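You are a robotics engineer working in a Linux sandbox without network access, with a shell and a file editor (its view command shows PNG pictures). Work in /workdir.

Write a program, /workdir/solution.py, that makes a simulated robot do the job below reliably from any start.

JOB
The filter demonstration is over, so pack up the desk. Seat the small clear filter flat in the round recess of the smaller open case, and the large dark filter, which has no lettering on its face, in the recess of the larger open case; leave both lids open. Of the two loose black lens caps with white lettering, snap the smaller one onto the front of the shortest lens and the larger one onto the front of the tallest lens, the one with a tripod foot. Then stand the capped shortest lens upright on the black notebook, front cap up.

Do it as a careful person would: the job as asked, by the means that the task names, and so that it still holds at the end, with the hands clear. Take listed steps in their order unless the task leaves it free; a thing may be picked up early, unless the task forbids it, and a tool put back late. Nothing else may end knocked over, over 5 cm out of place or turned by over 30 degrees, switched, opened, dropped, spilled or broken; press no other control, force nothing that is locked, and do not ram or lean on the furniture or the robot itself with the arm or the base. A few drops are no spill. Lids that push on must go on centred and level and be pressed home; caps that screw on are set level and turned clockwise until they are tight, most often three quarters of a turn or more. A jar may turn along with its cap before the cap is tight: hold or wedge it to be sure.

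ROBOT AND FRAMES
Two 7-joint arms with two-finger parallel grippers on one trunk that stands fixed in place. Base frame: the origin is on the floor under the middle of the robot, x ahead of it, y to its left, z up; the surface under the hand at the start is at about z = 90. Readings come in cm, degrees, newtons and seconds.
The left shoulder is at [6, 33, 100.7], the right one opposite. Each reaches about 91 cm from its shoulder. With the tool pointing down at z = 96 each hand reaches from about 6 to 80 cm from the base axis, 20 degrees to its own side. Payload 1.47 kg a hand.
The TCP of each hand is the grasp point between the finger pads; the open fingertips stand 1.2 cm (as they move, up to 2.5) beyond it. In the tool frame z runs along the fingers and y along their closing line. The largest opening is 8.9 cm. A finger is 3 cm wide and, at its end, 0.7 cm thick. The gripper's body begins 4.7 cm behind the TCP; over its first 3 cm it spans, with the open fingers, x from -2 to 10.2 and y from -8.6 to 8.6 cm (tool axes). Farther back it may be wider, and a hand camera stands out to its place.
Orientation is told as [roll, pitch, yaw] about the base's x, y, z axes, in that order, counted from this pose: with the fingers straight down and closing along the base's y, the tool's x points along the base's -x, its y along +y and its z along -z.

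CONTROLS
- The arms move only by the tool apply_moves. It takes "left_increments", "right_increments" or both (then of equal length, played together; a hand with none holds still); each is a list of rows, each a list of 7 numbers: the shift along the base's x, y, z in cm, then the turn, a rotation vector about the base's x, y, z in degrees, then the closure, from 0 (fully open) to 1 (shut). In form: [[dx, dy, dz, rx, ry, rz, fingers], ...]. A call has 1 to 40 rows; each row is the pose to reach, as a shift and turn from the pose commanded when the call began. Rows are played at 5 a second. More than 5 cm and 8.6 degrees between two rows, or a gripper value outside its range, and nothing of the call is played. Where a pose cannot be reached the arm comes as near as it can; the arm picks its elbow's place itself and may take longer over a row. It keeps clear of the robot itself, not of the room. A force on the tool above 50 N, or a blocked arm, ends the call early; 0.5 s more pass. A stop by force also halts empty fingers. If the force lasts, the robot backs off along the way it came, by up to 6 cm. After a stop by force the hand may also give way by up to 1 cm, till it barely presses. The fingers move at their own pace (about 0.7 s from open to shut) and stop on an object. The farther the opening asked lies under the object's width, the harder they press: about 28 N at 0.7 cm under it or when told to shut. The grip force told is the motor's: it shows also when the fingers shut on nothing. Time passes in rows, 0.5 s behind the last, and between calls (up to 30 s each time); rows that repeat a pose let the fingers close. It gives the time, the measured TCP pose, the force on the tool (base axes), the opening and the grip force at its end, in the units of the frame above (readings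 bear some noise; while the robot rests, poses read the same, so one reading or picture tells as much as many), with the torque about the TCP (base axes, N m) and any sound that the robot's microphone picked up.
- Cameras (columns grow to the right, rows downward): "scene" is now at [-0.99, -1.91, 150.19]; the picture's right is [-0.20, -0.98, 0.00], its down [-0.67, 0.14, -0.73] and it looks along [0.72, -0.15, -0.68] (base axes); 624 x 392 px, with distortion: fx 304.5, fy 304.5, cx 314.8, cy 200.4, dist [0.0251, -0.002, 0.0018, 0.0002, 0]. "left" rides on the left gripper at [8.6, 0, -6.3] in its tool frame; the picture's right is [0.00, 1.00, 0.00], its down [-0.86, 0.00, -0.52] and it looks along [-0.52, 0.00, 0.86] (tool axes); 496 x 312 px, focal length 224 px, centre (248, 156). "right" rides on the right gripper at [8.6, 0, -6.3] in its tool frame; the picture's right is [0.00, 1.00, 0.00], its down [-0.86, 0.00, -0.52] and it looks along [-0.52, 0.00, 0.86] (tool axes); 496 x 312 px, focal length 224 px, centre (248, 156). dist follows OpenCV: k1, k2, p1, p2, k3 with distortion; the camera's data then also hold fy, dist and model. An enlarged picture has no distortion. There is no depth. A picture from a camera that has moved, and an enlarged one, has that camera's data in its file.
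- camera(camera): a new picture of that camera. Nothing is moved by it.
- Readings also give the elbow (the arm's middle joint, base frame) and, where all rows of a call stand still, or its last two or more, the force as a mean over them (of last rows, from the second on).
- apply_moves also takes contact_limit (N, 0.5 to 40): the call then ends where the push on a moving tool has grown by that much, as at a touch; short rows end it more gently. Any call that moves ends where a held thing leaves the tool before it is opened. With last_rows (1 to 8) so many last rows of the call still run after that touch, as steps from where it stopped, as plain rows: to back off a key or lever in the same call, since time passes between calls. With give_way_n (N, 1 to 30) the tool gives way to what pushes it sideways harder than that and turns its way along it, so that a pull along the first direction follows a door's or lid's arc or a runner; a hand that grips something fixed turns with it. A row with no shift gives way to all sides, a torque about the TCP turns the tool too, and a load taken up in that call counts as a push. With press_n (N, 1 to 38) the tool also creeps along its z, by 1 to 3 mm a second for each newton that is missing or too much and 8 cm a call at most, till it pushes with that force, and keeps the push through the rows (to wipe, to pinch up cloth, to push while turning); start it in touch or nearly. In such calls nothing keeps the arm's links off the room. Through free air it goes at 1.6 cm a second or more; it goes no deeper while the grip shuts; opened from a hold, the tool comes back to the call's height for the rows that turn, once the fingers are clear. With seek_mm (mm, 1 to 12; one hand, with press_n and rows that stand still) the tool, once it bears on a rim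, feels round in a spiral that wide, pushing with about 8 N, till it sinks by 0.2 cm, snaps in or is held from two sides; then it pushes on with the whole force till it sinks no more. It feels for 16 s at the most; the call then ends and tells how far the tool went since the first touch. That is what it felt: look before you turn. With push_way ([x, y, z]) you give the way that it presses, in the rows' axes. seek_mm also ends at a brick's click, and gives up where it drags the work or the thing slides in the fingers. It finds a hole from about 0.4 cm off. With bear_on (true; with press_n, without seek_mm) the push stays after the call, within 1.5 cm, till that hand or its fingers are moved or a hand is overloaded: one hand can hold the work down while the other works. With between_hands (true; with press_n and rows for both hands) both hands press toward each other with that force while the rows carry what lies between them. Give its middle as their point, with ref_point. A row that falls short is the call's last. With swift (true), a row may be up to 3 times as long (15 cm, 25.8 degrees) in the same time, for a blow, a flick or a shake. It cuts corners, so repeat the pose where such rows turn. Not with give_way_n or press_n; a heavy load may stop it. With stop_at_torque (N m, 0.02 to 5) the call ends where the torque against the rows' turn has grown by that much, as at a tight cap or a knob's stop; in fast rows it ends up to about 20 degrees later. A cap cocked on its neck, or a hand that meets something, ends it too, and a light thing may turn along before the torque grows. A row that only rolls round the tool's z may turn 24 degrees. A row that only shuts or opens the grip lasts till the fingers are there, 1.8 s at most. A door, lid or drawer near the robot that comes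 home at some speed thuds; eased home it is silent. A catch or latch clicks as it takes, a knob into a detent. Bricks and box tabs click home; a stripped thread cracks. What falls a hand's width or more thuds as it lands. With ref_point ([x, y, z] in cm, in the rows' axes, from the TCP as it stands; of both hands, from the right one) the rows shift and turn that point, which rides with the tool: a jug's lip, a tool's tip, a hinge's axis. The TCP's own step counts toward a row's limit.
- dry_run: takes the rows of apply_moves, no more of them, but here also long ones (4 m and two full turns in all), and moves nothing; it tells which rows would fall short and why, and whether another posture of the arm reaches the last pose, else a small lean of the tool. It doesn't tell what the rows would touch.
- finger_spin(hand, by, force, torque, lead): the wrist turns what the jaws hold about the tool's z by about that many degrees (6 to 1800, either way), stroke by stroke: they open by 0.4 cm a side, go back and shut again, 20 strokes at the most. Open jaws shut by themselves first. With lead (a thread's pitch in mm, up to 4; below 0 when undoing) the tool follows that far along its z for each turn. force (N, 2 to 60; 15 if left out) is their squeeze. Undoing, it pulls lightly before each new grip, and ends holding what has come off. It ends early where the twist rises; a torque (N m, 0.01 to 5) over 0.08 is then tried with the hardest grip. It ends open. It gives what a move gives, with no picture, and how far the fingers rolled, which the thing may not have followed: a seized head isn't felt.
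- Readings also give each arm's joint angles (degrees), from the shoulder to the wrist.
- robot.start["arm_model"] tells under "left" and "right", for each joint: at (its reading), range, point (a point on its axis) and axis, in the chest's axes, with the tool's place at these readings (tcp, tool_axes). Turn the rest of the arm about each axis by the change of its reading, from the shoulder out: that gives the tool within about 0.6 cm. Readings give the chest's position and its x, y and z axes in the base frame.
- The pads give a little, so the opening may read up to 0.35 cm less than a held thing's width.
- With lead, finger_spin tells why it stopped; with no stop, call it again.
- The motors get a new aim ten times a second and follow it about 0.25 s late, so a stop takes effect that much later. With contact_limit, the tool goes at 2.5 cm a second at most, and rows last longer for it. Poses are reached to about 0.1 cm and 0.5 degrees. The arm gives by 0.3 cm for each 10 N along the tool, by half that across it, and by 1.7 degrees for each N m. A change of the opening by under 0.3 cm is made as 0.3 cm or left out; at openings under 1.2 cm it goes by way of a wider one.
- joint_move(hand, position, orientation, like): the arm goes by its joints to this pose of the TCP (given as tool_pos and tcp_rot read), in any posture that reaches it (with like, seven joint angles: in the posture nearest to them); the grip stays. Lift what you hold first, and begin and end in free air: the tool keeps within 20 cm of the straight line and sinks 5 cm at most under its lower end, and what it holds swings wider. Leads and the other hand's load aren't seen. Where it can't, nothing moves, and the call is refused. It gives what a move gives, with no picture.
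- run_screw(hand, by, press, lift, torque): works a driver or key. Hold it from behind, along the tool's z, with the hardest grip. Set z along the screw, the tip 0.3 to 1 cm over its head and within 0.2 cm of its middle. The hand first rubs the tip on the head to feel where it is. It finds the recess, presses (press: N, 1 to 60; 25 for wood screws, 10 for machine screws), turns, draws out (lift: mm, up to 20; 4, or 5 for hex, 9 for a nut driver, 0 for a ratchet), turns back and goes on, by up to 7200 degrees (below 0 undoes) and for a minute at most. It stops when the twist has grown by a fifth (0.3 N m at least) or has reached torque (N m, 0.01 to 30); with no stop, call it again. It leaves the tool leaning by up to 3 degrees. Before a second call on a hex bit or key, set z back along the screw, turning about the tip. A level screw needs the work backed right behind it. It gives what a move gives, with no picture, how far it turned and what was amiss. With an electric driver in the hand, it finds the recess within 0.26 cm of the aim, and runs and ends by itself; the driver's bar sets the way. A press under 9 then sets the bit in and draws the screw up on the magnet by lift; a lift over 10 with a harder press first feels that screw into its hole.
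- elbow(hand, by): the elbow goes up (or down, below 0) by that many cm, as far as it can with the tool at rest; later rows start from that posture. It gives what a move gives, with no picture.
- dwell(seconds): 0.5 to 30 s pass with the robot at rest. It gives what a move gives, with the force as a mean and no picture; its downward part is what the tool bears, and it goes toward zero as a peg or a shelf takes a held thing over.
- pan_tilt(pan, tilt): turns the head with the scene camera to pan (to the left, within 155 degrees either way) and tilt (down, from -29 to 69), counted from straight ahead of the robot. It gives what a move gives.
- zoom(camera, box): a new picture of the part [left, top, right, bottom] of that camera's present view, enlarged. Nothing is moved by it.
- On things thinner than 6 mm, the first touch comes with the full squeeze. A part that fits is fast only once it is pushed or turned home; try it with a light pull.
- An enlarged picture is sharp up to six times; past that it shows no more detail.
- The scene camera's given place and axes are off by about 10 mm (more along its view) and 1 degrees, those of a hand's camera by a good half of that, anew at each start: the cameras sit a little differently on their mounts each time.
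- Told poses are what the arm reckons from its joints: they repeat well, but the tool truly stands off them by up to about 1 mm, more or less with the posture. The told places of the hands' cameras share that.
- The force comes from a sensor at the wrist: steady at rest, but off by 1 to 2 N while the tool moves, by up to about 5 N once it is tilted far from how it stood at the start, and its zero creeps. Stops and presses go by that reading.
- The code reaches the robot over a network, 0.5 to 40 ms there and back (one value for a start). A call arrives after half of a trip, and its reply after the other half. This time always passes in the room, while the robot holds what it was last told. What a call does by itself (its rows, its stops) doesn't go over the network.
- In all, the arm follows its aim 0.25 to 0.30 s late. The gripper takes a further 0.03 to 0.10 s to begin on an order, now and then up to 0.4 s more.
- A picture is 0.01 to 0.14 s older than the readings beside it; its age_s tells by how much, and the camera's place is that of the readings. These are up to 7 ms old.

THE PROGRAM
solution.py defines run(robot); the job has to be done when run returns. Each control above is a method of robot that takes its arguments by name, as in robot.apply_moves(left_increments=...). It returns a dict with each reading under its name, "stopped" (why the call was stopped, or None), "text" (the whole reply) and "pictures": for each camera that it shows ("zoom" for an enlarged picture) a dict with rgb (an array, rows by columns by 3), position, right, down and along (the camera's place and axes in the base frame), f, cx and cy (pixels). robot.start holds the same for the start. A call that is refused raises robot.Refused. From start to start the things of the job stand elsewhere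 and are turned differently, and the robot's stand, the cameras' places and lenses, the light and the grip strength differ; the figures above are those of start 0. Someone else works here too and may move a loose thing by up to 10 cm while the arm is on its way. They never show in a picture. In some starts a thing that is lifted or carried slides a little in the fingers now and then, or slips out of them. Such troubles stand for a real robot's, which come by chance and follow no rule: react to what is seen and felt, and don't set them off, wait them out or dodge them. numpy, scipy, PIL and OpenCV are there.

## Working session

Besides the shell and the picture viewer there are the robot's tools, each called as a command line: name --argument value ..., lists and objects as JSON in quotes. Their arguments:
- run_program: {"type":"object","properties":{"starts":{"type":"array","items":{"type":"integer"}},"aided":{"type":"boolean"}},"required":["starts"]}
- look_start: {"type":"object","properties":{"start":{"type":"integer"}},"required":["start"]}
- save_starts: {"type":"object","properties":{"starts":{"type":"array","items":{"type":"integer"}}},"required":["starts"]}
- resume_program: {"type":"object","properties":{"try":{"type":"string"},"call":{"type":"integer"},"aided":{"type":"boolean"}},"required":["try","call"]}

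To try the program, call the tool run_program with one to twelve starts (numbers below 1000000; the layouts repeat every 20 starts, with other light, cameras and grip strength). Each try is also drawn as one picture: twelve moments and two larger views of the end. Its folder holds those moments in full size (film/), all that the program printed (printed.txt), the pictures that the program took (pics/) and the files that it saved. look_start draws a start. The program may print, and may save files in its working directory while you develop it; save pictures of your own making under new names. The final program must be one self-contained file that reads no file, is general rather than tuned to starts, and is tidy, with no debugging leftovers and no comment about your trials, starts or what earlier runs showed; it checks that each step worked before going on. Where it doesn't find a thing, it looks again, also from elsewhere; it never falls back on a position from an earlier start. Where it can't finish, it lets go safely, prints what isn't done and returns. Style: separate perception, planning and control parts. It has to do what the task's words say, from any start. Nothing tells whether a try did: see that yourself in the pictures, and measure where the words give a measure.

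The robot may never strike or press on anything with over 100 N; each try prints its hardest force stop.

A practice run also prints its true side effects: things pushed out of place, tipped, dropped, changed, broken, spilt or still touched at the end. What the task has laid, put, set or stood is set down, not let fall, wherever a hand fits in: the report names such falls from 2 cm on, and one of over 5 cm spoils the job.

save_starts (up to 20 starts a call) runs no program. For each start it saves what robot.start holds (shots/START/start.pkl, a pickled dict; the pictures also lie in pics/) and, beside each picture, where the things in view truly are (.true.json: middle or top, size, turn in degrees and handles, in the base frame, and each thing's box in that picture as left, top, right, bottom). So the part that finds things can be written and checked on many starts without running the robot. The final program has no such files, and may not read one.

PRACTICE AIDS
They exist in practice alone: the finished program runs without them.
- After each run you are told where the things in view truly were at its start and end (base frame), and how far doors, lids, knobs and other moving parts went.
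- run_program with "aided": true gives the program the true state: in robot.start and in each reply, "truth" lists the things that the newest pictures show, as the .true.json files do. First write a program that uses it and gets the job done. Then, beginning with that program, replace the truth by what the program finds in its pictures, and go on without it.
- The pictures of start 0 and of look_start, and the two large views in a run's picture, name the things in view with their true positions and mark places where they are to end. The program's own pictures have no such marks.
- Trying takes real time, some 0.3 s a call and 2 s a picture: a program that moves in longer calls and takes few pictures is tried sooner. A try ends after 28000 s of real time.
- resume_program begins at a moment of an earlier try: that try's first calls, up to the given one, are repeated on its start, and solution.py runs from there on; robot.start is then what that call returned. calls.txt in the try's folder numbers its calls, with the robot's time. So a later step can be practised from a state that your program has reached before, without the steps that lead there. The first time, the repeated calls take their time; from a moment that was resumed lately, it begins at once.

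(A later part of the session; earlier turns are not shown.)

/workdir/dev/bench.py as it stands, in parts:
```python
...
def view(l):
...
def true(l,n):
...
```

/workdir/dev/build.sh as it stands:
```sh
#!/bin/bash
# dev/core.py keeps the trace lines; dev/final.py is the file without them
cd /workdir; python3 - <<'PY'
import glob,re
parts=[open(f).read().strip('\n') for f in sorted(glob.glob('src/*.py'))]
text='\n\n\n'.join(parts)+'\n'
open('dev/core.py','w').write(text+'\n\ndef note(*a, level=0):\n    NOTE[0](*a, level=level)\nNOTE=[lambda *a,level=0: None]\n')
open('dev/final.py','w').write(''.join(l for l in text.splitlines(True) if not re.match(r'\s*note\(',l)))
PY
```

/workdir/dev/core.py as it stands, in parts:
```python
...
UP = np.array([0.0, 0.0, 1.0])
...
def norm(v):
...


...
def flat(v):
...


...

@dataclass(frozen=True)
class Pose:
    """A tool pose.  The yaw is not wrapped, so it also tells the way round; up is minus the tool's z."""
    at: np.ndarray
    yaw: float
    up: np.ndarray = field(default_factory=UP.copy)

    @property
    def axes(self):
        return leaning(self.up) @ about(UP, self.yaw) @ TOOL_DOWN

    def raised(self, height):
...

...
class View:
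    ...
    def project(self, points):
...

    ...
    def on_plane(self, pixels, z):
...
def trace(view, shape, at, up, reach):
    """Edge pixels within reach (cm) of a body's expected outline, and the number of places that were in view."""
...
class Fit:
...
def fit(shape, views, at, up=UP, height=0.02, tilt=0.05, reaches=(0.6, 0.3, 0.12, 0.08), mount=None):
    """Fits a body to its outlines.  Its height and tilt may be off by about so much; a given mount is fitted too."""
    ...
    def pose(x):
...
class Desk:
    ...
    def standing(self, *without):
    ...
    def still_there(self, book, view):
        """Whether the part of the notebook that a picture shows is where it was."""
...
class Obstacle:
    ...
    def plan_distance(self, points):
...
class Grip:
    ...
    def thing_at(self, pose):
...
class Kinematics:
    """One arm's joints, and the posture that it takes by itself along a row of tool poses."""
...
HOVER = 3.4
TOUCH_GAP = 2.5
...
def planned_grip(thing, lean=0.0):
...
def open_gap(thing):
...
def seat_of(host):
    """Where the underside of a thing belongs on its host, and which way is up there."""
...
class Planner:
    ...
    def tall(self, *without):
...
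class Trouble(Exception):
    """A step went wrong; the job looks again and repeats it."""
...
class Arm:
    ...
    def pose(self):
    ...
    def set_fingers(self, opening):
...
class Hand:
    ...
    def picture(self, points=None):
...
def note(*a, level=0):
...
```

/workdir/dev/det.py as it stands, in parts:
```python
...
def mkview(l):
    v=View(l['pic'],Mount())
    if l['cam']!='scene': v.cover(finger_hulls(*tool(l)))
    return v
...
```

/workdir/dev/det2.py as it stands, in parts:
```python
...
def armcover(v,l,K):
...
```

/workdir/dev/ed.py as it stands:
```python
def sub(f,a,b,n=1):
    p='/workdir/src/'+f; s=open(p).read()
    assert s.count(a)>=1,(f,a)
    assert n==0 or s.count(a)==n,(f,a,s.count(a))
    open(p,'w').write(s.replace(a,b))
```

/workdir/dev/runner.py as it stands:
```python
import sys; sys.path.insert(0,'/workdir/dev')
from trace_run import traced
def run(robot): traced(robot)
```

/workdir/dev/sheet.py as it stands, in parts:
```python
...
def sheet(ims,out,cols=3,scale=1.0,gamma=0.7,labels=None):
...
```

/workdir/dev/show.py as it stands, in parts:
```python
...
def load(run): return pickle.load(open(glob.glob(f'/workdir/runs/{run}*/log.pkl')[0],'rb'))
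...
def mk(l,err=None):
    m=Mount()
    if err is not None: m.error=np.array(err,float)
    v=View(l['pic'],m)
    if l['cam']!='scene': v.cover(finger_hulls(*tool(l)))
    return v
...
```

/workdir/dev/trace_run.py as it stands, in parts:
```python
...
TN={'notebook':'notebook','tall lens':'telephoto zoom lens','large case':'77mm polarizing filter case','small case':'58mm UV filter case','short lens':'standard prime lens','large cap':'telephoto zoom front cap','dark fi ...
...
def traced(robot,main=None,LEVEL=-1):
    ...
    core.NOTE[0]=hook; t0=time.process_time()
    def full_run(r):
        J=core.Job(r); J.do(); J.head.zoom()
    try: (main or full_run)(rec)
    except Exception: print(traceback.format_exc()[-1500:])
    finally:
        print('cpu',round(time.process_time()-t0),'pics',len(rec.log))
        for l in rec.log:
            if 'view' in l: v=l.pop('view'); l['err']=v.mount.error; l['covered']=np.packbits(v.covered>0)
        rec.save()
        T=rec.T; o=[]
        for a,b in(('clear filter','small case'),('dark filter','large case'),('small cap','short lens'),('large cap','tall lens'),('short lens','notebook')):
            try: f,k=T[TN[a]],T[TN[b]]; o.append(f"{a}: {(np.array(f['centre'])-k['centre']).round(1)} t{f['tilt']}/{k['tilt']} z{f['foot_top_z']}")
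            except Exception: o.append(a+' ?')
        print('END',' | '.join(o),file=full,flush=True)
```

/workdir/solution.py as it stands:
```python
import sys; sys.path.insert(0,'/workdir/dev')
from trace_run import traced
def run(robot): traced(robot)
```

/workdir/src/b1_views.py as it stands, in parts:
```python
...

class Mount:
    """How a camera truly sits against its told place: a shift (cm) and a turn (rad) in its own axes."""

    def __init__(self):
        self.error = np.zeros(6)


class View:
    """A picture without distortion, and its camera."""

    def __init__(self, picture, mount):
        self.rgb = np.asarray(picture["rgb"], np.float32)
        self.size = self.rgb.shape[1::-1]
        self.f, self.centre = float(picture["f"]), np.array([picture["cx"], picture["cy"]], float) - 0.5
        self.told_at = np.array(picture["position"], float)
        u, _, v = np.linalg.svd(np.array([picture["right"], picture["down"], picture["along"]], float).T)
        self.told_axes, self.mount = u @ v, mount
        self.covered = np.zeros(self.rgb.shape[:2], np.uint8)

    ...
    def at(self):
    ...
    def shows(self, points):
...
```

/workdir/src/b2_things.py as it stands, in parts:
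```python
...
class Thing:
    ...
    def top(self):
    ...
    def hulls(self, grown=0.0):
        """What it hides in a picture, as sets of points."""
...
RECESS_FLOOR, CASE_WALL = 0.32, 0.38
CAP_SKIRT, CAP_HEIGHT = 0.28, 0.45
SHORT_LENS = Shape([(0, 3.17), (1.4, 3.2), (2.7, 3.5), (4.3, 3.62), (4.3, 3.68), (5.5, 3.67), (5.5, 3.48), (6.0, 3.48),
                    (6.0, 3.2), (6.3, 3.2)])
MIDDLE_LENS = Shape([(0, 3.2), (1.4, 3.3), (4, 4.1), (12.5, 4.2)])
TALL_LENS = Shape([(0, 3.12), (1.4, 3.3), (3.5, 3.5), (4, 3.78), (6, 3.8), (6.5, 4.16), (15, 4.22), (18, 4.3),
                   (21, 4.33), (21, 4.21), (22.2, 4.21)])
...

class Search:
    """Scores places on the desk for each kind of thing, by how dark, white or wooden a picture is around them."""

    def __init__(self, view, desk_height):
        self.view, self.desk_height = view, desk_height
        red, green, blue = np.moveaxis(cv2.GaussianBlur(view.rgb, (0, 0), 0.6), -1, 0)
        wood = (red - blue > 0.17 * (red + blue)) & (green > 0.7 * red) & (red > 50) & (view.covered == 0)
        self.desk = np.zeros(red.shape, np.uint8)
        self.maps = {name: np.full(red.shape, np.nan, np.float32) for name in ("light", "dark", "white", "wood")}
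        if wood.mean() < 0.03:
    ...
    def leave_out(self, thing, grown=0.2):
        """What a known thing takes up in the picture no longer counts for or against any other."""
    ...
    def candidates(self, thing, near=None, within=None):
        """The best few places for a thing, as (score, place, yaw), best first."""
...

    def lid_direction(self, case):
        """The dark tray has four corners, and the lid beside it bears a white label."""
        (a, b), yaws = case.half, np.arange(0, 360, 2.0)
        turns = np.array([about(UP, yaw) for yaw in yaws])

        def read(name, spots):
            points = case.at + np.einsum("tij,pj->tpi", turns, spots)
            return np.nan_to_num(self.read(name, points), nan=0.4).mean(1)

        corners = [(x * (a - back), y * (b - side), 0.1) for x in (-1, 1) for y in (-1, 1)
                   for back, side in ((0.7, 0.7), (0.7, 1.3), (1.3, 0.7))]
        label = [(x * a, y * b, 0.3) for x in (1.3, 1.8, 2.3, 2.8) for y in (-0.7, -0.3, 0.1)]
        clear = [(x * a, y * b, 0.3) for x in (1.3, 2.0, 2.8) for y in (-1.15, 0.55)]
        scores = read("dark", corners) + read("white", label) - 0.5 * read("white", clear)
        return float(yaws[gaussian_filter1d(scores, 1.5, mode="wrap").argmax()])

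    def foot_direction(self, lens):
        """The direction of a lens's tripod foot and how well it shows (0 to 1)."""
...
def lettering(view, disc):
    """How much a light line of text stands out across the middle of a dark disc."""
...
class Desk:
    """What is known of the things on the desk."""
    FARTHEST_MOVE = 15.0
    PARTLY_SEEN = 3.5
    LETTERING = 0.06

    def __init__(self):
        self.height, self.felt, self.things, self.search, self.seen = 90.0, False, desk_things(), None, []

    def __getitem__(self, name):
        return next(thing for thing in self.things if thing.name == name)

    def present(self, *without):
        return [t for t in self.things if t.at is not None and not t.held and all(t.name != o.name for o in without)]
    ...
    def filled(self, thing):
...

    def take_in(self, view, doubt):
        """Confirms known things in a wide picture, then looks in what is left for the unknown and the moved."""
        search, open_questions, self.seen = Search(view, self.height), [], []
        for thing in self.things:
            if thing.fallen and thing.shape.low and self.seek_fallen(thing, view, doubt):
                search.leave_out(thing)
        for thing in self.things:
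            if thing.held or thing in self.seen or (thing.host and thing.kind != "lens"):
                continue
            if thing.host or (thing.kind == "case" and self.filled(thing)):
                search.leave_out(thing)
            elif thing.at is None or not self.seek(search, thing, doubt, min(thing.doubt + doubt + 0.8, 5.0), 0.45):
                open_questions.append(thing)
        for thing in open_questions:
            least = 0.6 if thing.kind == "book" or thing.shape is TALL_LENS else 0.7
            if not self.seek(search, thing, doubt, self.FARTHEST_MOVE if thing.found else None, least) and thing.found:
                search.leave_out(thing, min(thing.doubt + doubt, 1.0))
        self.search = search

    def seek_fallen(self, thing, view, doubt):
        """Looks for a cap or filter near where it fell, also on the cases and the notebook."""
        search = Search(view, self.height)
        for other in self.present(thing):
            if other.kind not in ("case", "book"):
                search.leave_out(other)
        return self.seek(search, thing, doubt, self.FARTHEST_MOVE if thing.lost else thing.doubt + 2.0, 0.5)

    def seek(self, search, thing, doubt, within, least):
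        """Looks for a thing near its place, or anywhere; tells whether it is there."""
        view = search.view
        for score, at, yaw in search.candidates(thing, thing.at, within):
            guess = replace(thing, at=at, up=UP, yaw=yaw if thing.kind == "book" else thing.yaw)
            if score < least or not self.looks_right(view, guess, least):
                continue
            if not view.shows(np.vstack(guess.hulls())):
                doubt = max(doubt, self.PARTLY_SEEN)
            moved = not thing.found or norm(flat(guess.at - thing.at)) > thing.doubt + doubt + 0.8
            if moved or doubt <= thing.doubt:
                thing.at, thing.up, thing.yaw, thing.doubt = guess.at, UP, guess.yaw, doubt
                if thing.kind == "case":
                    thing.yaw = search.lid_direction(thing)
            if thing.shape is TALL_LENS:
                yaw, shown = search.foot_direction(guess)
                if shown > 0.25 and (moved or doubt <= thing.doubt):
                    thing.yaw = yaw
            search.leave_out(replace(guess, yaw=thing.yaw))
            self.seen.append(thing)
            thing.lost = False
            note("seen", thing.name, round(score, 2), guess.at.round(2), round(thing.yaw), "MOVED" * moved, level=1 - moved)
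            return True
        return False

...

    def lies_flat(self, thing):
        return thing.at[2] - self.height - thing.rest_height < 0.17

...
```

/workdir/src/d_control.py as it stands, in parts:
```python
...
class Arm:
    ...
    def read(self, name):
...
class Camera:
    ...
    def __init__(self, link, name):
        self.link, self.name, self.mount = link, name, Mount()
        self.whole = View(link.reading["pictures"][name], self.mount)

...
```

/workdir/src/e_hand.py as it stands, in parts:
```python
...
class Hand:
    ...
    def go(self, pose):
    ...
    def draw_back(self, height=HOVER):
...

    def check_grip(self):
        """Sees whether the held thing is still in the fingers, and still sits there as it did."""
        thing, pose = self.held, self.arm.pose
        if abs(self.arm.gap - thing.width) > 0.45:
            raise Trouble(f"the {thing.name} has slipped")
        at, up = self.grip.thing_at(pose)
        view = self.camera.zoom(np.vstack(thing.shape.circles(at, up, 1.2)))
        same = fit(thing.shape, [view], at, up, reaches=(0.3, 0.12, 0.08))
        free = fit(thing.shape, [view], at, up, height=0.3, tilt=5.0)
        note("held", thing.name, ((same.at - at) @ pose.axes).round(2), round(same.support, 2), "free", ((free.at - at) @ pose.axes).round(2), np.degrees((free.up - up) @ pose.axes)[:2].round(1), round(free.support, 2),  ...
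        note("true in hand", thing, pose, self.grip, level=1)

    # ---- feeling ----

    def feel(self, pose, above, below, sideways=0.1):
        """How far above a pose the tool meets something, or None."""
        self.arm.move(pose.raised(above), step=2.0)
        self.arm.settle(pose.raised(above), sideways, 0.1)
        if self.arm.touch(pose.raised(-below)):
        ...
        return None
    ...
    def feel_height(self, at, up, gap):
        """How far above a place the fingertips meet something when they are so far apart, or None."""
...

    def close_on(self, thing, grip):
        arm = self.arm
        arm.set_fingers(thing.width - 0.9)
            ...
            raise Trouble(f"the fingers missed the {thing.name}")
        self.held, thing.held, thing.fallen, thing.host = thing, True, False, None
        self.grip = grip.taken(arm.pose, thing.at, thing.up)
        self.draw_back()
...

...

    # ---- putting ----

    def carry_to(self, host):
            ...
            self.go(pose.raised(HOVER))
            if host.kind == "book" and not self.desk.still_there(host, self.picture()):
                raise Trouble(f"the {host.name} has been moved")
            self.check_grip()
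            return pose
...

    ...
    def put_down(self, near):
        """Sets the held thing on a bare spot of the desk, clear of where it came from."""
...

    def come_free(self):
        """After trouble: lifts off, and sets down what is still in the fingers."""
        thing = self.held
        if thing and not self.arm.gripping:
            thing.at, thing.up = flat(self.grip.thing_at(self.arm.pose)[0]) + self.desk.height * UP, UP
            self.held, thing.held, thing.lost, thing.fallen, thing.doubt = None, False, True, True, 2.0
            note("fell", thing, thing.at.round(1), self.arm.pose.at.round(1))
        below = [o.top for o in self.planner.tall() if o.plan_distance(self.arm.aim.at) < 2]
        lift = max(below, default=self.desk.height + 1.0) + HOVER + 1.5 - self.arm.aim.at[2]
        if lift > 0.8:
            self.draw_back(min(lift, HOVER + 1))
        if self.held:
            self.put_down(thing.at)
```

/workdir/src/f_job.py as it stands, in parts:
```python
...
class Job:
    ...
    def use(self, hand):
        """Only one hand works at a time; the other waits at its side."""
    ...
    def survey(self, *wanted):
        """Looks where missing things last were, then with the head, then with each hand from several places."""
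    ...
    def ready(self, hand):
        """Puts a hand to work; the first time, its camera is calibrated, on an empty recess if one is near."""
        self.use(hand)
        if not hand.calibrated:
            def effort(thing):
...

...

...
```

```bash
cd /workdir/dev; python3 - <<'E'
from ed import sub
sub('b1_views.py','''class Mount:
    """How a camera truly sits against its told place: a shift (cm) and a turn (rad) in its own axes."""

    def __init__(self):
        self.error = np.zeros(6)
''','''class Mount:
    """How a camera truly sits against its told place: a shift (cm) and a turn (rad) in its own axes.

    The gains undo its colour cast; they bring the desk in a first picture to the colour of wood."""
    WOOD = np.array([1.0, 0.86, 0.53])

    def __init__(self, picture):
        colours = cv2.GaussianBlur(np.asarray(picture["rgb"], np.float32), (0, 0), 1.5).reshape(-1, 3)
        warmth = colours[:, 0] - colours[:, 2]
        desk = np.median(colours[warmth >= np.percentile(warmth, 95)], axis=0) + 1
        self.error, self.gains = np.zeros(6), np.float32(self.WOOD * desk[0] / desk)
''')
sub('b1_views.py','self.rgb = np.asarray(picture["rgb"], np.float32)\n','self.rgb = np.asarray(picture["rgb"], np.float32) * mount.gains\n')
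sub('d_control.py','''        self.link, self.name, self.mount = link, name, Mount()
        self.whole = View(link.reading["pictures"][name], self.mount)''','''        first = link.robot.start["pictures"][name]
        self.link, self.name, self.mount = link, name, Mount(first)
        self.whole = View(first, self.mount)''')
sub('b2_things.py','''            if not view.shows(np.vstack(guess.hulls())):
                doubt = max(doubt, self.PARTLY_SEEN)
''','''            if not view.shows(np.vstack(guess.hulls())):
                if within is None:
                    continue
                doubt = max(doubt, self.PARTLY_SEEN)
''')
sub('b2_things.py','''"""Looks for a thing near its place, or anywhere; tells whether it is there."""''','''"""Looks for a thing near its place or, wholly in the picture, anywhere; tells whether it is there."""''')
E
python3 - <<'E'
import re
s=open('/workdir/dev/show.py').read()
s=s.replace("    m=Mount()\n","    m=Mount(l['pic']); m.gains=l.get('gains',m.gains)\n")
open('/workdir/dev/show.py','w').write(s)
s=open('/workdir/dev/trace_run.py').read()
s=s.replace("l['err']=v.mount.error;","l['err']=v.mount.error; l['gains']=v.mount.gains;")
open('/workdir/dev/trace_run.py','w').write(s)
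s=open('/workdir/dev/det.py').read()
s=s.replace("Mount())","Mount(l['pic']))")
open('/workdir/dev/det.py','w').write(s)
E
bash build.sh
cat > det4.py <<'E'
from show import *
import json
from multiprocessing import Pool
from det2 import armcover
TRUE={}
def truth(s):
    """places of all things of a layout, merged over every start of it"""
    T={}
    for f in glob.glob(f'/workdir/shots/{s}/pics/*.true.json'):
        for t in json.load(open(f))['things']: T[t['name']]=t
    return T
def judge(D,T):
    bad,miss=[],[]
    for t in D.things:
        x=T.get(TN.get(t.name,'wide zoom lens'))
        if t.at is None: miss.append(t.name); continue
        if x is None: bad.append(f'?{t.name}{t.at[:2].round()}'); continue
        e=norm(flat(t.at-np.array(x.get('top',x.get('centre')))))
        if e>t.doubt+1: bad.append(f'{t.name}({e:.1f}){t.at[:2].round()}')
    return bad,miss
def one(s):
    st=pickle.load(open(f'/workdir/shots/{s}/start.pkl','rb')); T=truth(s); out=[]
    K={k:Kinematics(st['arm_model'][k],st['chest position'],st['chest axes']) for k in('left','right')}
    for c in('scene','left','right'):
        l=dict(pic=st['pictures'][c],cam=c,read=st); v=mk(l)
        if c=='scene': armcover(v,l,K)
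        D=Desk(); D.take_in(v,3.5 if c=='scene' else 1.5); out.append((s,c,*judge(D,T)))
    return out
if __name__=='__main__':
    R=sum(Pool(2).map(one,eval(sys.argv[1])),[])
    for r in R:
        b=[x for x in r[2] if not x.startswith('?spare')]
        if b: print(r[:2],b)
    for c in('scene','left','right'): print(c,np.mean([10-len(r[3]) for r in R if r[1]==c]))
E
python3 -c "
import json;print([t['name'] for t in json.load(open('/workdir/shots/100/pics/000_scene.true.json'))['things']])"; time python3 det4.py 'range(100,200)'
```

```text
['58mm UV filter', '58mm UV filter case', '77mm polarizing filter', '77mm polarizing filter case', 'standard prime lens', 'telephoto zoom lens', 'standard prime rear cap', 'notebook', 'telephoto lens focus ring', 'telephoto lens zoom ring', 'tripod collar', 'standard lens focus ring', 'telephoto zoom front cap', 'telephoto zoom rear cap', 'standard prime front cap', '77mm polarizer ring']
(100, 'left') ['notebook(67.2)[61. 23.]', 'short lens(42.0)[33. 15.]']
(100, 'right') ['short lens(15.5)[ 32. -15.]', 'dark filter(17.6)[ 45. -27.]']
(102, 'left') ['notebook(73.2)[80. 41.]', 'short lens(41.8)[36. 29.]']
(103, 'scene') ['?large cap[43. 33.]']
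(103, 'left') ['?large cap[42. 35.]']
(103, 'right') ['?large cap[43. 35.]']
(104, 'left') ['short lens(41.2)[33. 19.]']
(104, 'right') ['short lens(16.1)[32. -9.]', 'dark filter(17.3)[ 44. -22.]']
(105, 'scene') ['tall lens(81.7)[ 77. -53.]']
(106, 'left') ['notebook(68.9)[81. 24.]', 'short lens(42.0)[37. 19.]']
(108, 'left') ['short lens(41.0)[33. 24.]']
(110, 'scene') ['?small cap[ 32. -23.]']
(110, 'left') ['short lens(40.6)[31. 18.]', '?small cap[ 32. -24.]']
(110, 'right') ['short lens(16.4)[32. -9.]', 'dark filter(18.1)[ 46. -21.]', '?small cap[ 32. -24.]']
(111, 'scene') ['?small cap[ 42. -24.]']
(111, 'left') ['notebook(73.5)[90. 28.]', 'short lens(42.2)[41. 19.]', '?small cap[ 43. -24.]']
(111, 'right') ['?small cap[ 42. -23.]']
(112, 'scene') ['?small cap[ 46. -24.]']
(112, 'left') ['notebook(76.5)[102.  27.]', '?small cap[ 47. -26.]']
(112, 'right') ['?small cap[ 47. -24.]']
(113, 'scene') ['?large cap[37. 35.]']
(113, 'left') ['?large cap[38. 35.]']
(113, 'right') ['?large cap[38. 37.]']
(114, 'left') ['notebook(67.6)[66. 22.]', 'short lens(42.3)[33. 15.]']
(114, 'right') ['short lens(15.4)[ 33. -14.]', 'dark filter(18.6)[ 47. -27.]']
(115, 'scene') ['?large cap[31. 35.]']
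(115, 'left') ['notebook(72.2)[65. 45.]', 'short lens(41.3)[32. 34.]']
(116, 'left') ['notebook(72.8)[78. 30.]']
(117, 'left') ['notebook(69.6)[80. 26.]', 'short lens(41.6)[37. 19.]']
(118, 'left') ['notebook(74.2)[84. 24.]']
(118, 'right') ['short lens(16.0)[ 37. -14.]', 'dark filter(19.6)[ 52. -28.]']
(119, 'left') ['notebook(69.8)[68. 29.]', 'short lens(40.8)[33. 19.]']
(120, 'left') ['notebook(69.2)[68. 23.]', 'short lens(41.5)[31. 14.]']
(120, 'right') ['short lens(16.4)[ 32. -14.]', 'dark filter(18.5)[ 46. -27.]']
(123, 'left') ['large case(2.6)[61.  6.]']
(123, 'right') ['short lens(14.7)[43.  5.]', 'dark filter(17.6)[55. -7.]']
(124, 'left') ['short lens(41.2)[31. 19.]']
(124, 'right') ['short lens(16.7)[32. -8.]', 'dark filter(17.2)[ 45. -21.]']
(125, 'left') ['notebook(71.7)[73. 35.]', 'short lens(41.3)[36. 24.]']
(126, 'scene') ['?small cap[ 38. -25.]']
(126, 'left') ['notebook(74.7)[84. 29.]', 'short lens(42.2)[37. 20.]', '?small cap[ 38. -24.]']
(126, 'right') ['?small cap[ 37. -23.]']
(128, 'left') ['notebook(71.2)[70. 35.]', 'short lens(41.9)[33. 25.]']
(129, 'left') ['notebook(37.3)[49. 58.]', 'short lens(41.2)[23. 65.]']
(130, 'left') ['notebook(69.3)[68. 27.]', 'short lens(41.1)[32. 19.]']
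(130, 'right') ['short lens(15.7)[33. -9.]', 'dark filter(17.3)[ 45. -21.]']
(131, 'scene') ['?small cap[ 41. -26.]']
(131, 'left') ['notebook(72.0)[87. 28.]', '?small cap[ 42. -23.]']
(131, 'right') ['?small cap[ 43. -24.]']
(132, 'scene') ['?small cap[ 46. -26.]']
(132, 'left') ['notebook(71.3)[96. 24.]', '?small cap[ 46. -23.]']
(132, 'right') ['?small cap[ 48. -24.]']
(133, 'left') ['notebook(72.1)[74. 45.]', 'short lens(41.9)[36. 34.]']
(134, 'left') ['short lens(41.7)[33. 14.]']
(134, 'right') ['short lens(15.2)[ 33. -14.]', 'dark filter(18.6)[ 46. -28.]']
(135, 'scene') ['?large cap[32. 35.]']
(135, 'left') ['?large cap[33. 35.]']
(136, 'left') ['notebook(70.7)[72. 30.]']
(136, 'right') ['short lens(16.4)[37. -9.]', 'dark filter(16.6)[ 49. -21.]']
(138, 'left') ['notebook(69.6)[68. 25.]']
(140, 'scene') ['?small cap[ 33. -29.]']
(140, 'right') ['?small cap[ 33. -29.]']
(143, 'scene') ['?large cap[43. 37.]']
(143, 'left') ['short lens(49.6)[ 85. -44.]', '?large cap[43. 35.]']
(143, 'right') ['?large cap[44. 35.]']
(144, 'left') ['short lens(41.4)[30. 18.]']
(144, 'right') ['short lens(15.7)[32. -9.]', 'dark filter(17.0)[ 44. -22.]']
(146, 'left') ['notebook(68.6)[79. 25.]', 'short lens(41.9)[36. 19.]']
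(146, 'right') ['short lens(16.7)[37. -8.]', 'dark filter(17.7)[ 51. -21.]']
(147, 'right') ['tall lens(2.8)[56. 22.]']
(148, 'left') ['short lens(41.4)[31. 24.]']
(150, 'scene') ['?small cap[ 33. -24.]']
(150, 'left') ['short lens(40.6)[32. 18.]', '?small cap[ 32. -25.]']
(150, 'right') ['short lens(15.9)[ 32. -10.]', 'dark filter(18.3)[ 45. -22.]', '?small cap[ 31. -25.]']
(152, 'scene') ['?small cap[ 48. -24.]']
(152, 'left') ['?small cap[ 47. -23.]']
(152, 'right') ['?small cap[ 47. -24.]']
(154, 'scene') ['?small cap[ 31. -29.]']
(154, 'left') ['notebook(74.4)[78. 25.]', 'short lens(42.0)[31. 14.]', '?small cap[ 32. -30.]']
(154, 'right') ['?small cap[ 32. -29.]']
(155, 'scene') ['?large cap[35. 35.]']
(155, 'left') ['?large cap[33. 34.]']
(157, 'left') ['notebook(69.0)[71. 28.]', 'short lens(41.3)[37. 19.]']
(157, 'right') ['short lens(16.0)[38. -9.]', 'dark filter(18.0)[ 51. -21.]']
(158, 'left') ['notebook(69.1)[75. 22.]', 'short lens(41.1)[36. 13.]']
(159, 'left') ['notebook(71.4)[69. 30.]', 'short lens(41.9)[31. 19.]']
(159, 'right') ['short lens(15.4)[33. -9.]', 'dark filter(17.5)[ 45. -21.]']
(160, 'scene') ['?small cap[ 31. -30.]']
(160, 'left') ['notebook(69.0)[58. 25.]']
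(160, 'right') ['short lens(16.6)[ 32. -13.]', 'dark filter(18.5)[ 46. -27.]', '?small cap[ 32. -29.]']
(164, 'left') ['notebook(71.6)[64. 30.]', 'short lens(41.3)[32. 19.]']
(164, 'right') ['short lens(15.6)[ 32. -10.]', 'dark filter(17.3)[ 45. -21.]']
(165, 'left') ['notebook(73.9)[83. 34.]']
(166, 'left') ['notebook(71.6)[78. 29.]', 'short lens(40.6)[36. 18.]']
(166, 'right') ['short lens(15.5)[38. -9.]', 'dark filter(19.4)[ 51. -23.]']
(170, 'left') ['short lens(41.5)[32. 19.]']
(170, 'right') ['short lens(16.6)[32. -8.]', 'dark filter(18.1)[ 45. -22.]']
(171, 'left') ['short lens(17.8)[42. -7.]']
(173, 'left') ['short lens(17.9)[38.  9.]']
(174, 'left') ['notebook(66.6)[64. 21.]', 'short lens(41.8)[32. 14.]']
(175, 'scene') ['?large cap[31. 37.]']
(175, 'left') ['?large cap[32. 35.]']
(176, 'scene') ['?small cap[ 36. -25.]']
(176, 'left') ['?small cap[ 37. -24.]']
(176, 'right') ['?small cap[ 37. -24.]']
(177, 'scene') ['?small cap[ 36. -26.]']
(177, 'left') ['notebook(72.0)[81. 28.]', 'short lens(41.0)[37. 18.]', '?small cap[ 36. -26.]']
(177, 'right') ['?small cap[ 37. -24.]']
(178, 'left') ['short lens(41.9)[36. 14.]']
(179, 'scene') ['?small cap[ 31. -23.]']
(179, 'left') ['notebook(71.2)[67. 30.]', 'short lens(41.2)[33. 19.]', '?small cap[ 32. -24.]']
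(179, 'right') ['?small cap[ 33. -25.]']
(180, 'left') ['short lens(41.9)[32. 14.]']
(180, 'right') ['short lens(16.3)[ 32. -14.]', 'dark filter(17.3)[ 44. -27.]']
(182, 'scene') ['?large cap[37. 31.]']
(182, 'left') ['?large cap[38. 29.]']
(183, 'left') ['short lens(42.0)[41. 34.]']
(184, 'left') ['short lens(41.2)[32. 19.]']
(184, 'right') ['short lens(15.9)[32. -9.]', 'dark filter(19.2)[ 46. -23.]']
(185, 'scene') ['?small cap[ 35. -17.]']
(185, 'left') ['short lens(40.9)[37. 23.]', '?small cap[ 37. -19.]']
(185, 'right') ['?small cap[ 37. -20.]']
(190, 'left') ['short lens(40.5)[31. 18.]']
(190, 'right') ['short lens(15.4)[33. -9.]', 'dark filter(17.9)[ 45. -22.]']
(191, 'scene') ['notebook(4.7)[ 53. -35.]']
(191, 'left') ['short lens(42.4)[41. 20.]']
(192, 'scene') ['?small cap[ 47. -24.]']
(192, 'left') ['short lens(42.6)[45. 20.]', 'large cap(47.9)[ 63. -26.]', '?small cap[ 47. -23.]']
(192, 'right') ['?small cap[ 47. -24.]']
(193, 'scene') ['?large cap[38. 33.]']
(193, 'left') ['?large cap[38. 34.]']
(194, 'left') ['notebook(66.2)[65. 21.]', 'short lens(41.5)[32. 14.]']
(194, 'right') ['short lens(15.5)[ 33. -14.]', 'dark filter(18.0)[ 46. -27.]']
(195, 'scene') ['?large cap[31. 34.]']
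(195, 'left') ['notebook(74.5)[69. 46.]', '?large cap[33. 35.]']
(196, 'scene') ['?small cap[ 36. -23.]']
(196, 'left') ['notebook(68.8)[76. 26.]', 'short lens(41.8)[36. 19.]', '?small cap[ 37. -24.]']
(196, 'right') ['?small cap[ 38. -24.]']
(197, 'scene') ['?small cap[ 36. -22.]']
(197, 'left') ['?small cap[ 37. -23.]']
(197, 'right') ['?small cap[ 36. -25.]']
(198, 'left') ['short lens(42.5)[36. 15.]']
(199, 'left') ['notebook(70.5)[67. 30.]', 'short lens(41.7)[32. 19.]']
scene 8.53
left 7.31
right 7.25
real	1m47.339s
user	3m21.334s
sys	0m4.694s
```

```bash
cd /workdir/dev; python3 - <<'E'
s=open('/workdir/src/b2_things.py').read()
i=s.index('    def take_in(self, view, doubt):'); j=s.index('    def lies_flat(self, thing):')
s=s[:i]+'''    def take_in(self, view, doubt):
        """Confirms known things in a wide picture, then looks in what is left for the unknown and the moved."""
        search, open_questions, self.seen = Search(view, self.height), [], []
        for thing in self.things:
            if thing.fallen and thing.shape.low and (match := self.match_fallen(thing, view)):
                self.adopt(search, thing, match, doubt)
        for thing in self.things:
            if thing.held or thing in self.seen or (thing.host and thing.kind != "lens"):
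                continue
            if thing.host or (thing.kind == "case" and self.filled(thing)):
                search.leave_out(thing)
            elif thing.at is not None and (match := search.match(thing, min(thing.doubt + doubt + 0.8, 5.0), 0.45)):
                self.adopt(search, thing, match, doubt)
            else:
                open_questions.append(thing)
        while matches := [(match, thing) for thing in open_questions if thing not in self.seen
                          if (match := search.match(thing, self.FARTHEST_MOVE if thing.found else None))]:
            match, thing = max(matches, key=lambda pair: pair[0].quality)
            self.adopt(search, thing, match, doubt)
        for thing in open_questions:
            if thing.found and thing not in self.seen:
                search.leave_out(thing, min(thing.doubt + doubt, 1.0))
        self.search = search

    def match_fallen(self, thing, view):
        """Looks for a cap or filter near where it fell, also on the cases and the notebook."""
        search = Search(view, self.height)
        for other in self.present(thing):
            if other.kind not in ("case", "book"):
                search.leave_out(other)
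        return search.match(thing, self.FARTHEST_MOVE if thing.lost else thing.doubt + 2.0, 0.5)

    def adopt(self, search, thing, match, doubt):
        """Takes over where a picture shows a thing, unless its place is known better."""
        guess = match.guess
        doubt = doubt if match.whole else max(doubt, self.PARTLY_SEEN)
        moved = not thing.found or norm(flat(guess.at - thing.at)) > thing.doubt + doubt + 0.8
        if moved or doubt <= thing.doubt:
            thing.at, thing.up, thing.yaw, thing.doubt = guess.at, UP, guess.yaw, doubt
            if thing.kind == "case":
                thing.yaw = search.lid_direction(thing)
            if thing.shape is TALL_LENS:
                yaw, shown = search.foot_direction(thing)
                thing.yaw = yaw if shown > 0.25 else thing.yaw
        search.leave_out(replace(guess, yaw=thing.yaw))
        self.seen.append(thing)
        thing.lost = False
        note("seen", thing.name, round(match.quality, 2), guess.at.round(2), round(thing.yaw), "MOVED" * moved, level=1 - moved)

'''+s[j:]
s=s.replace('''    def lid_direction(self, case):''','''    def match(self, thing, within, least=None):
        """The best match for a thing near its place or, wholly in the picture, anywhere; or None."""
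        least = least or (0.6 if thing.shape is TALL_LENS else 0.7)
        for score, at, yaw in self.candidates(thing, thing.at, within):
            guess = replace(thing, at=at, up=UP, yaw=yaw if thing.kind == "book" else thing.yaw)
            whole = self.view.shows(np.vstack(guess.hulls()))
            if score >= least and (whole or within) and (support := self.outline_support(guess, least)):
                return Match(score * support, guess, whole)
        return None

    def outline_support(self, guess, least):
        """How well a round thing's outline fits, or 0 if that or its lettering is wrong; moves the guess onto it."""
        view = self.view
        if guess.kind == "book":
            return 0.8
        found = fit(guess.shape, [view], guess.at, height=0.5, reaches=(0.9, 0.5, 0.3))
        if found.seen < 0.45 or found.support < least - (0.25 if guess.kind == "lens" else 0.1):
            return 0.0
        if guess.kind in ("cap", "dark filter"):
            if (lettering(view, replace(guess, at=found.at)) > LETTERING) != (guess.kind == "cap"):
                return 0.0
        lift = guess.shape.height * UP
        guess.at = view.on_plane(view.project(found.at + lift), guess.top[2]) - lift
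        return found.support

    def lid_direction(self, case):''')
s=s.replace('''class Search:
''','''@dataclass(frozen=True)
class Match:
    """A thing as a picture seems to show it, and whether all of it is in the picture."""
    quality: float
    guess: Thing
    whole: bool


class Search:
''')
s=s.replace("    LETTERING = 0.06\n","").replace("CAP_SKIRT, CAP_HEIGHT = 0.28, 0.45\n","CAP_SKIRT, CAP_HEIGHT = 0.28, 0.45\nLETTERING = 0.06\n")
open('/workdir/src/b2_things.py','w').write(s)
s=open('det4.py').read()
s=s.replace("if not x.startswith('?spare')","if not x.startswith('?')")
s=s.replace("        if b: print(r[:2],b)","        if b: print(r[0],r[1][0],*[x.split('[')[0] for x in b],end='; ')")
open('det4.py','w').write(s)
E
bash build.sh; time python3 det4.py 'range(100,160)'
```

```text
123 l large case(2.6); 133 l short lens(47.0); 135 r dark filter(16.7); 143 l short lens(49.6); 147 r tall lens(2.8); scene 8.533333333333333
left 7.516666666666667
right 7.166666666666667
real	5m32.504s
user	10m9.940s
sys	0m13.787s
```

```bash
cd /workdir/dev; grep -n -A14 'fell small' ../runs/024_start53/trace.txt | cut -c1-160; grep -B8 'fell small' ../runs/024_start53/trace.txt | cut -c1-160; python3 -c "
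from show import *
L=load('024_start53')
idx=[73,74,75,76]
sheet([L[i]['pic']['rgb'][...,::-1] for i in idx],'/workdir/view/a.png',labels=[str(i) for i in idx],cols=2,scale=1.3)"; awk '$2>560 && $2<600' ../runs/024_start53/calls.txt | tr '\n' ';'
```

```text
339:596s #75 fell small cap [48.5 -6.2 t2 z96.1 y-88.0] [48.1 -6.  90.1] [48.  -6.1 99.1]
340-597s #75 go right [((48.1), (-6.1), (123.1), 233), ((43.8), (-8.8), (123.1), 233), ((43.8), (-8.8), (123.1), 233)]
341-603s #76 seen notebook 1.00 [ 52.96 -24.1   90.06] 106 
342-603s #76 seen short lens 1.00 [48.69 -6.29 90.06] 0 
343-603s #76 seen large cap 1.00 [38.21 34.8  90.06] 0 
344-607s #77 seen small cap 0.98 [56.41 -8.61 90.06] 0 MOVED
345-607s #77 seen notebook 1.00 [ 54.09 -25.85  90.06] 106 
346-607s #77 seen tall lens 0.93 [53.67 34.05 90.06] 270 
347-607s #77 seen short lens 0.76 [50.13 -7.63 90.06] 0 
348-607s #77 seen large cap 1.00 [39.51 33.92 90.06] 0 
349-613s #78 seen notebook 0.98 [ 53.03 -24.03  90.06] 107 
350-613s #78 seen short lens 1.00 [48.68 -6.26 90.06] 0 
351-615s #78 go right [((45.9), (-12.1), (123.1), 146), ((49.4), (-10.3), (123.1), 146), ((54.8), (-7.5), (99.8), 146)]
352-618s #79 recognise small cap [56.41 -8.61 90.06] 0.00 0.00
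353-618s #79 lost small cap [48.5 -6.2 t0 z96.2 y-88.0]
587s #73    true-grip [-0.04 -0.06 -0.05] tilt 0
587s #73 go right [((37.1), (-9.1), (101.8), 238), ((47.0), (-7.6), (101.8), 233), ((47.0), (-7.6), (101.8), 233)]
589s #74 confirmed short lens [48.0 -6.0 t0 z90.8 y-90.0] (0.15,-0.01,90.02 t0.0 s0.62 v0.71)
589s #74 go right [((47.0), (-7.6), (101.9), 233), ((48.1), (-6.1), (101.9), 233), ((48.1), (-6.1), (101.9), 233)]
591s #75 held small cap [-0.01  0.08 -0.  ] 0.51 free [-0.02  0.09  0.18] [-2.7 -0.7] 0.96 0.69
591s #75    true-grip [-0.01 -0.03  0.26] tilt 0
592s #75 settled 0 [ 0.01 -0.08 -0.03]
596s #75 TROUBLE the right arm did not arrive: stopped in row 1 (right hand): the held thing left the tool; the commanded pose is now the measured one
596s #75 fell small cap [48.5 -6.2 t2 z96.1 y-88.0] [48.1 -6.  90.1] [48.  -6.1 99.1]
356 562.9 s apply_moves;357 562.9 s zoom;358 567.5 s apply_moves;359 568.3 s apply_moves;360 568.3 s zoom;361 569.5 s apply_moves;362 572.2 s apply_moves;363 572.2 s zoom;364 573.4 s apply_moves;365 575.1 s apply_moves;366 576.0 s apply_moves;367 580.8 s apply_moves;368 581.5 s apply_moves;369 582.2 s apply_moves;370 583.0 s apply_moves;371 584.1 s apply_moves;372 585.2 s apply_moves;373 586.9 s apply_moves;374 586.9 s zoom;375 589.3 s apply_moves;376 589.4 s zoom;377 591.1 s apply_moves;378 591.1 s zoom;379 591.9 s apply_moves;380 594.4 s apply_moves;381 595.8 s apply_moves;382 596.7 s apply_moves;383 597.4 s apply_moves;
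```

View /workdir/view/a.png

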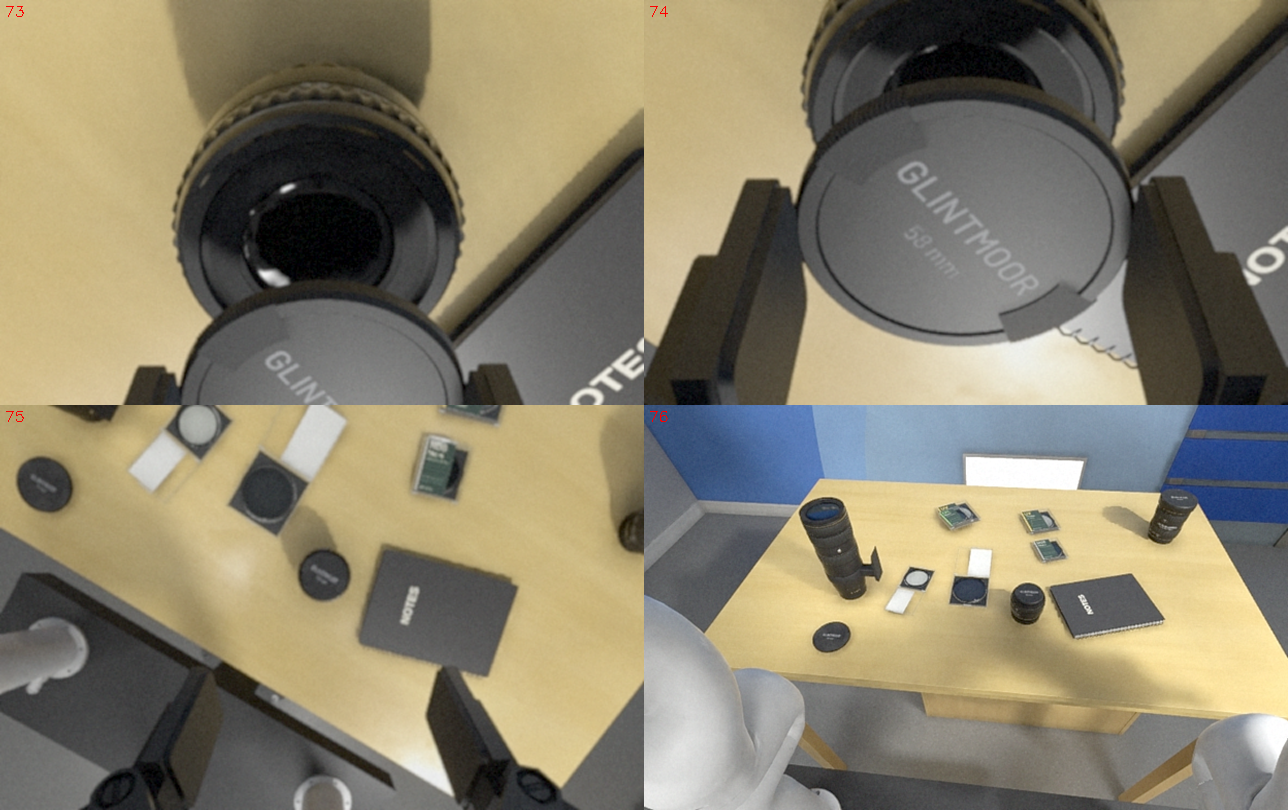

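```bash
cd /workdir; python3 - <<'E'
import glob,re
import numpy as np
for d in sorted(glob.glob('runs/02*')):
    try: L=open(d+'/trace.txt').read().splitlines()
    except: continue
    out=[]
    for a,b in zip(L,L[1:]):
        if 'true-grip' in b:
            n=re.search(r'held (\w+ \w+)',a).group(1); v=np.array(re.search(r'\[(.*?)\]',b).group(1).split(),float)
            if abs(v).max()>.17: out.append(f"{a.split()[0]} {n} {v} {b.split()[-1]} | {a.split('free')[1]}")
    n=sum('true-grip' in l for l in L)
    print(d,n); [print('   ',o) for o in out[:5]]
E
cat runs/024_start53/printed.txt | tail -5; grep -h "held " runs/02[34]*/trace.txt | grep -v TROUBLE | awk '{n=$4" "$5; c[n]++; if(c[n]<7) print}' | cut -d' ' -f4- | sort | cut -c1-110
```

```text
runs/020_start21 10
runs/020_start23 13
runs/020_start31 11
runs/021_start31 11
runs/021_start42 14
runs/021_start45 0
runs/021_start46 0
runs/021_start47 0
runs/021_start49 10
runs/023_start42 13
runs/023_start45 10
runs/023_start46 10
runs/023_start47 13
runs/024_start50 12
runs/024_start52 13
runs/024_start53 9
    591s small cap [-0.01 -0.03  0.26] 0 |  [-0.02  0.09  0.18] [-2.7 -0.7] 0.96 0.69
runs/024_start55 11
    234s dark filter [ 0.22 -0.02  0.06] 7 |  [ 0.19  0.01 -0.  ] [-2.7  1.3] 0.98 0.71
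runs/024_start56 11
runs/024_start59 14
Not done: putting the small cap on the short lens; the small cap is not in sight.
Not done: putting the short lens on the notebook; not begun.
cpu 22 pics 126
clear filter [ 0.01 -0.16  0.  ] 0.27 free [-0.34  0.04  0.21] [-4.7  1.2] 0.95 0.69
clear filter [-0.05  0.    0.  ] 0.81 free [-0.42 -0.03  0.13] [-2.1 -0.4] 0.82 0.71
clear filter [-0.06  0.01  0.02] 0.79 free [-0.52 -0.02  0.23] [-2.3 -0.6] 0.94 0.70
clear filter [-0.07  0.08  0.  ] 0.51 free [-0.12  0.    0.22] [-3.9  5.6] 0.62 0.67
clear filter [-0.07 -0.04  0.01] 0.77 free [-0.24 -0.19  0.07] [-6.9  1.4] 0.74 0.71
clear filter [-0.11 -0.04  0.02] 0.94 free [-0.52 -0.08  0.2 ] [-2.3 -0.6] 0.94 0.71
dark filter [-0.02  0.02  0.01] 0.77 free [-0.23 -0.    0.07] [-1.6 -0.2] 0.90 0.74
dark filter [-0.06  0.01  0.  ] 0.75 free [-0.41  0.01  0.08] [-2.1  0.1] 0.80 0.74
dark filter [-0.07  0.05  0.01] 0.74 free [-0.36 -0.01  0.06] [-2.5 -1. ] 0.68 0.74
dark filter [-0.08 -0.02  0.01] 0.51 free [-0.43 -0.15  0.13] [-1.5 -1. ] 0.89 0.77
dark filter [-0.1  -0.01  0.01] 0.79 free [-0.16  0.01  0.04] [-0.2  0.2] 0.86 0.74
dark filter [-0.11 -0.05  0.  ] 0.72 free [-0.14  0.07 -0.03] [-1.   1.6] 0.91 0.75
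large cap [ 0.01 -0.02 -0.  ] 0.69 free [-0.17 -0.02  0.18] [0.8 3. ] 0.76 0.74
large cap [-0.03  0.01  0.  ] 0.85 free [-0.06  0.05 -0.03] [-0.9  1.1] 0.88 0.72
large cap [-0.04 -0.02  0.  ] 0.53 free [-0.16 -0.11  0.12] [-1.6  2.2] 0.72 0.74
large cap [-0.04 -0.03 -0.  ] 0.73 free [-0.26 -0.03  0.22] [0.5 3.2] 0.72 0.75
large cap [-0.08 -0.04  0.01] 0.52 free [-0.11 -0.03 -0.04] [-1.3  0.2] 0.82 0.74
large cap [-0.2  -0.01  0.01] 0.51 free [-0.21 -0.14  0.09] [-1.5  2.1] 0.69 0.75
short lens [ 0.03 -0.02  0.  ] 0.27 free [ 0.14  0.03 -0.43] [3.2 1.2] 0.70 0.50
short lens [ 0.04  0.09 -0.  ] 0.31 free [ 0.13  0.06 -0.26] [ 1.7 -0.1] 0.58 0.68
short lens [-0.06  0.02 -0.  ] 0.31 free [ 0.07 -0.09 -0.26] [ 1.2 -0.1] 0.58 0.66
short lens [-0.1   0.24 -0.  ] 0.19 free [ 0.14  0.13 -0.29] [-0.4  0.1] 0.50 0.68
short lens [-0.24  0.16 -0.  ] 0.24 free [ 0.02  0.11 -0.22] [ 0.2 -0.8] 0.44 0.67
short lens [0.11 0.11 0.  ] 0.25 free [ 0.22  0.13 -0.39] [0.3 1. ] 0.46 0.53
small cap [ 0.04  0.04 -0.01] 0.69 free [-0.03  0.04  0.07] [-1.6  4.5] 0.69 0.71
small cap [ 0.07 -0.    0.01] 0.97 free [-0.02 -0.04  0.09] [-0.  -1.2] 0.88 0.70
small cap [-0.03 -0.07 -0.01] 0.87 free [ 0.07 -0.08 -0.11] [-0.4  1. ] 0.97 0.69
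small cap [-0.07  0.06  0.01] 0.53 free [-0.09  0.07 -0.04] [-1.7  0.1] 0.97 0.69
small cap [-0.1  -0.11  0.  ] 0.41 free [-0.08 -0.03  0.05] [-2.4 -0.6] 0.96 0.71
small cap [-0.1  -0.11 -0.  ] 0.46 free [-0.15 -0.09 -0.07] [-2.3  0.8] 0.91 0.71
```

```bash
cd /workdir/dev; python3 - <<'E'
from ed import sub
s=open('/workdir/src/e_hand.py').read()
i=s.index('    def check_grip(self):'); j=s.index('    # ---- feeling ----')
s=s[:i]+s[j:]
open('/workdir/src/e_hand.py','w').write(s)
sub('e_hand.py','''    def close_on(self, thing, grip):
''','''    def check_grip(self):
        note("true in hand", self.held, self.arm.pose, self.grip, level=1)
        if abs(self.arm.gap - self.held.width) > 0.45:
            raise Trouble(f"the {self.held.name} has slipped")

    def close_on(self, thing, grip):
''')
sub('e_hand.py','''            if host.kind == "book" and not self.desk.still_there(host, self.picture()):
                raise''','''            if host.kind == "book" and not self.desk.still_there(host, self.picture()):
                host.lost = True
                raise''')
sub('e_hand.py','''        self.held, thing.held, thing.fallen, thing.host = thing, True, False, None
''','''        self.held, thing.held, thing.lost, thing.fallen, thing.host = thing, True, False, False, None
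''')
sub('e_hand.py','''    # ---- putting ----
''','''    def take_off(self, cap, lens):
        """Feels for a fallen cap on top of a lens, and takes it if it lies there."""
        seat, up = seat_of(lens)
        station = self.planner.station(planned_grip(cap), seat, up, open_gap(cap), [cap, lens], self.arm.aim.yaw, 0.1)
        if station:
            self.go(station.pose.raised(HOVER))
            met = self.feel_height(lens.top + CAP_HEIGHT * up, up, TOUCH_GAP)
            note("on lens", cap, met)
            self.draw_back(HOVER - 1.5)
            if met is not None:
                cap.at, cap.up = seat + max(met, 0.0) * up, up
                self.arm.set_fingers(open_gap(cap))
                self.feel(station.pose.raised(max(met, 0.0)), 1.5, 0.0)
                self.close_on(cap, station.grip)

    # ---- putting ----
''')
s=open('/workdir/src/e_hand.py').read()
i=s.index('    def come_free(self):')
s=s[:i]+'''    def come_free(self):
        """After trouble: lifts off, and sets down what is still in the fingers or has dropped onto a lens."""
        thing, lenses_below = self.held, []
        if thing and not self.arm.gripping:
            at = self.grip.thing_at(self.arm.pose)[0]
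            thing.at, thing.up = flat(at) + self.desk.height * UP, UP
            self.held, thing.held, thing.lost, thing.fallen, thing.doubt = None, False, True, True, 2.0
            lenses_below = [lens for lens in self.desk.standing() if thing.kind == "cap" and lens.kind == "lens"
                            and norm(flat(at - lens.at)) < 10 and at[2] > lens.top[2] - 1]
            note("fell", thing, thing.at.round(1), self.arm.pose.at.round(1))
        below = [o.top for o in self.planner.tall() if o.plan_distance(self.arm.aim.at) < 2]
        lift = max(below, default=self.desk.height + 1.0) + HOVER + 1.5 - self.arm.aim.at[2]
        if lift > 0.8:
            self.draw_back(min(lift, HOVER + 1))
        for lens in lenses_below[:1]:
            self.take_off(thing, lens)
        if self.held:
            self.put_down(thing.at)
'''
open('/workdir/src/e_hand.py','w').write(s)
sub('f_job.py','''        """Puts a hand to work; the first time, its camera is calibrated, on an empty recess if one is near."""
        self.use(hand)
''','''        """Puts a hand to work once the lenses in its way are known; the first time, its camera is calibrated."""
        self.survey(self.desk["tall lens"], self.desk["short lens"])
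        self.use(hand)
''')
E
bash build.sh; cmp runner.py ../solution.py
```

```text
(no output)
```

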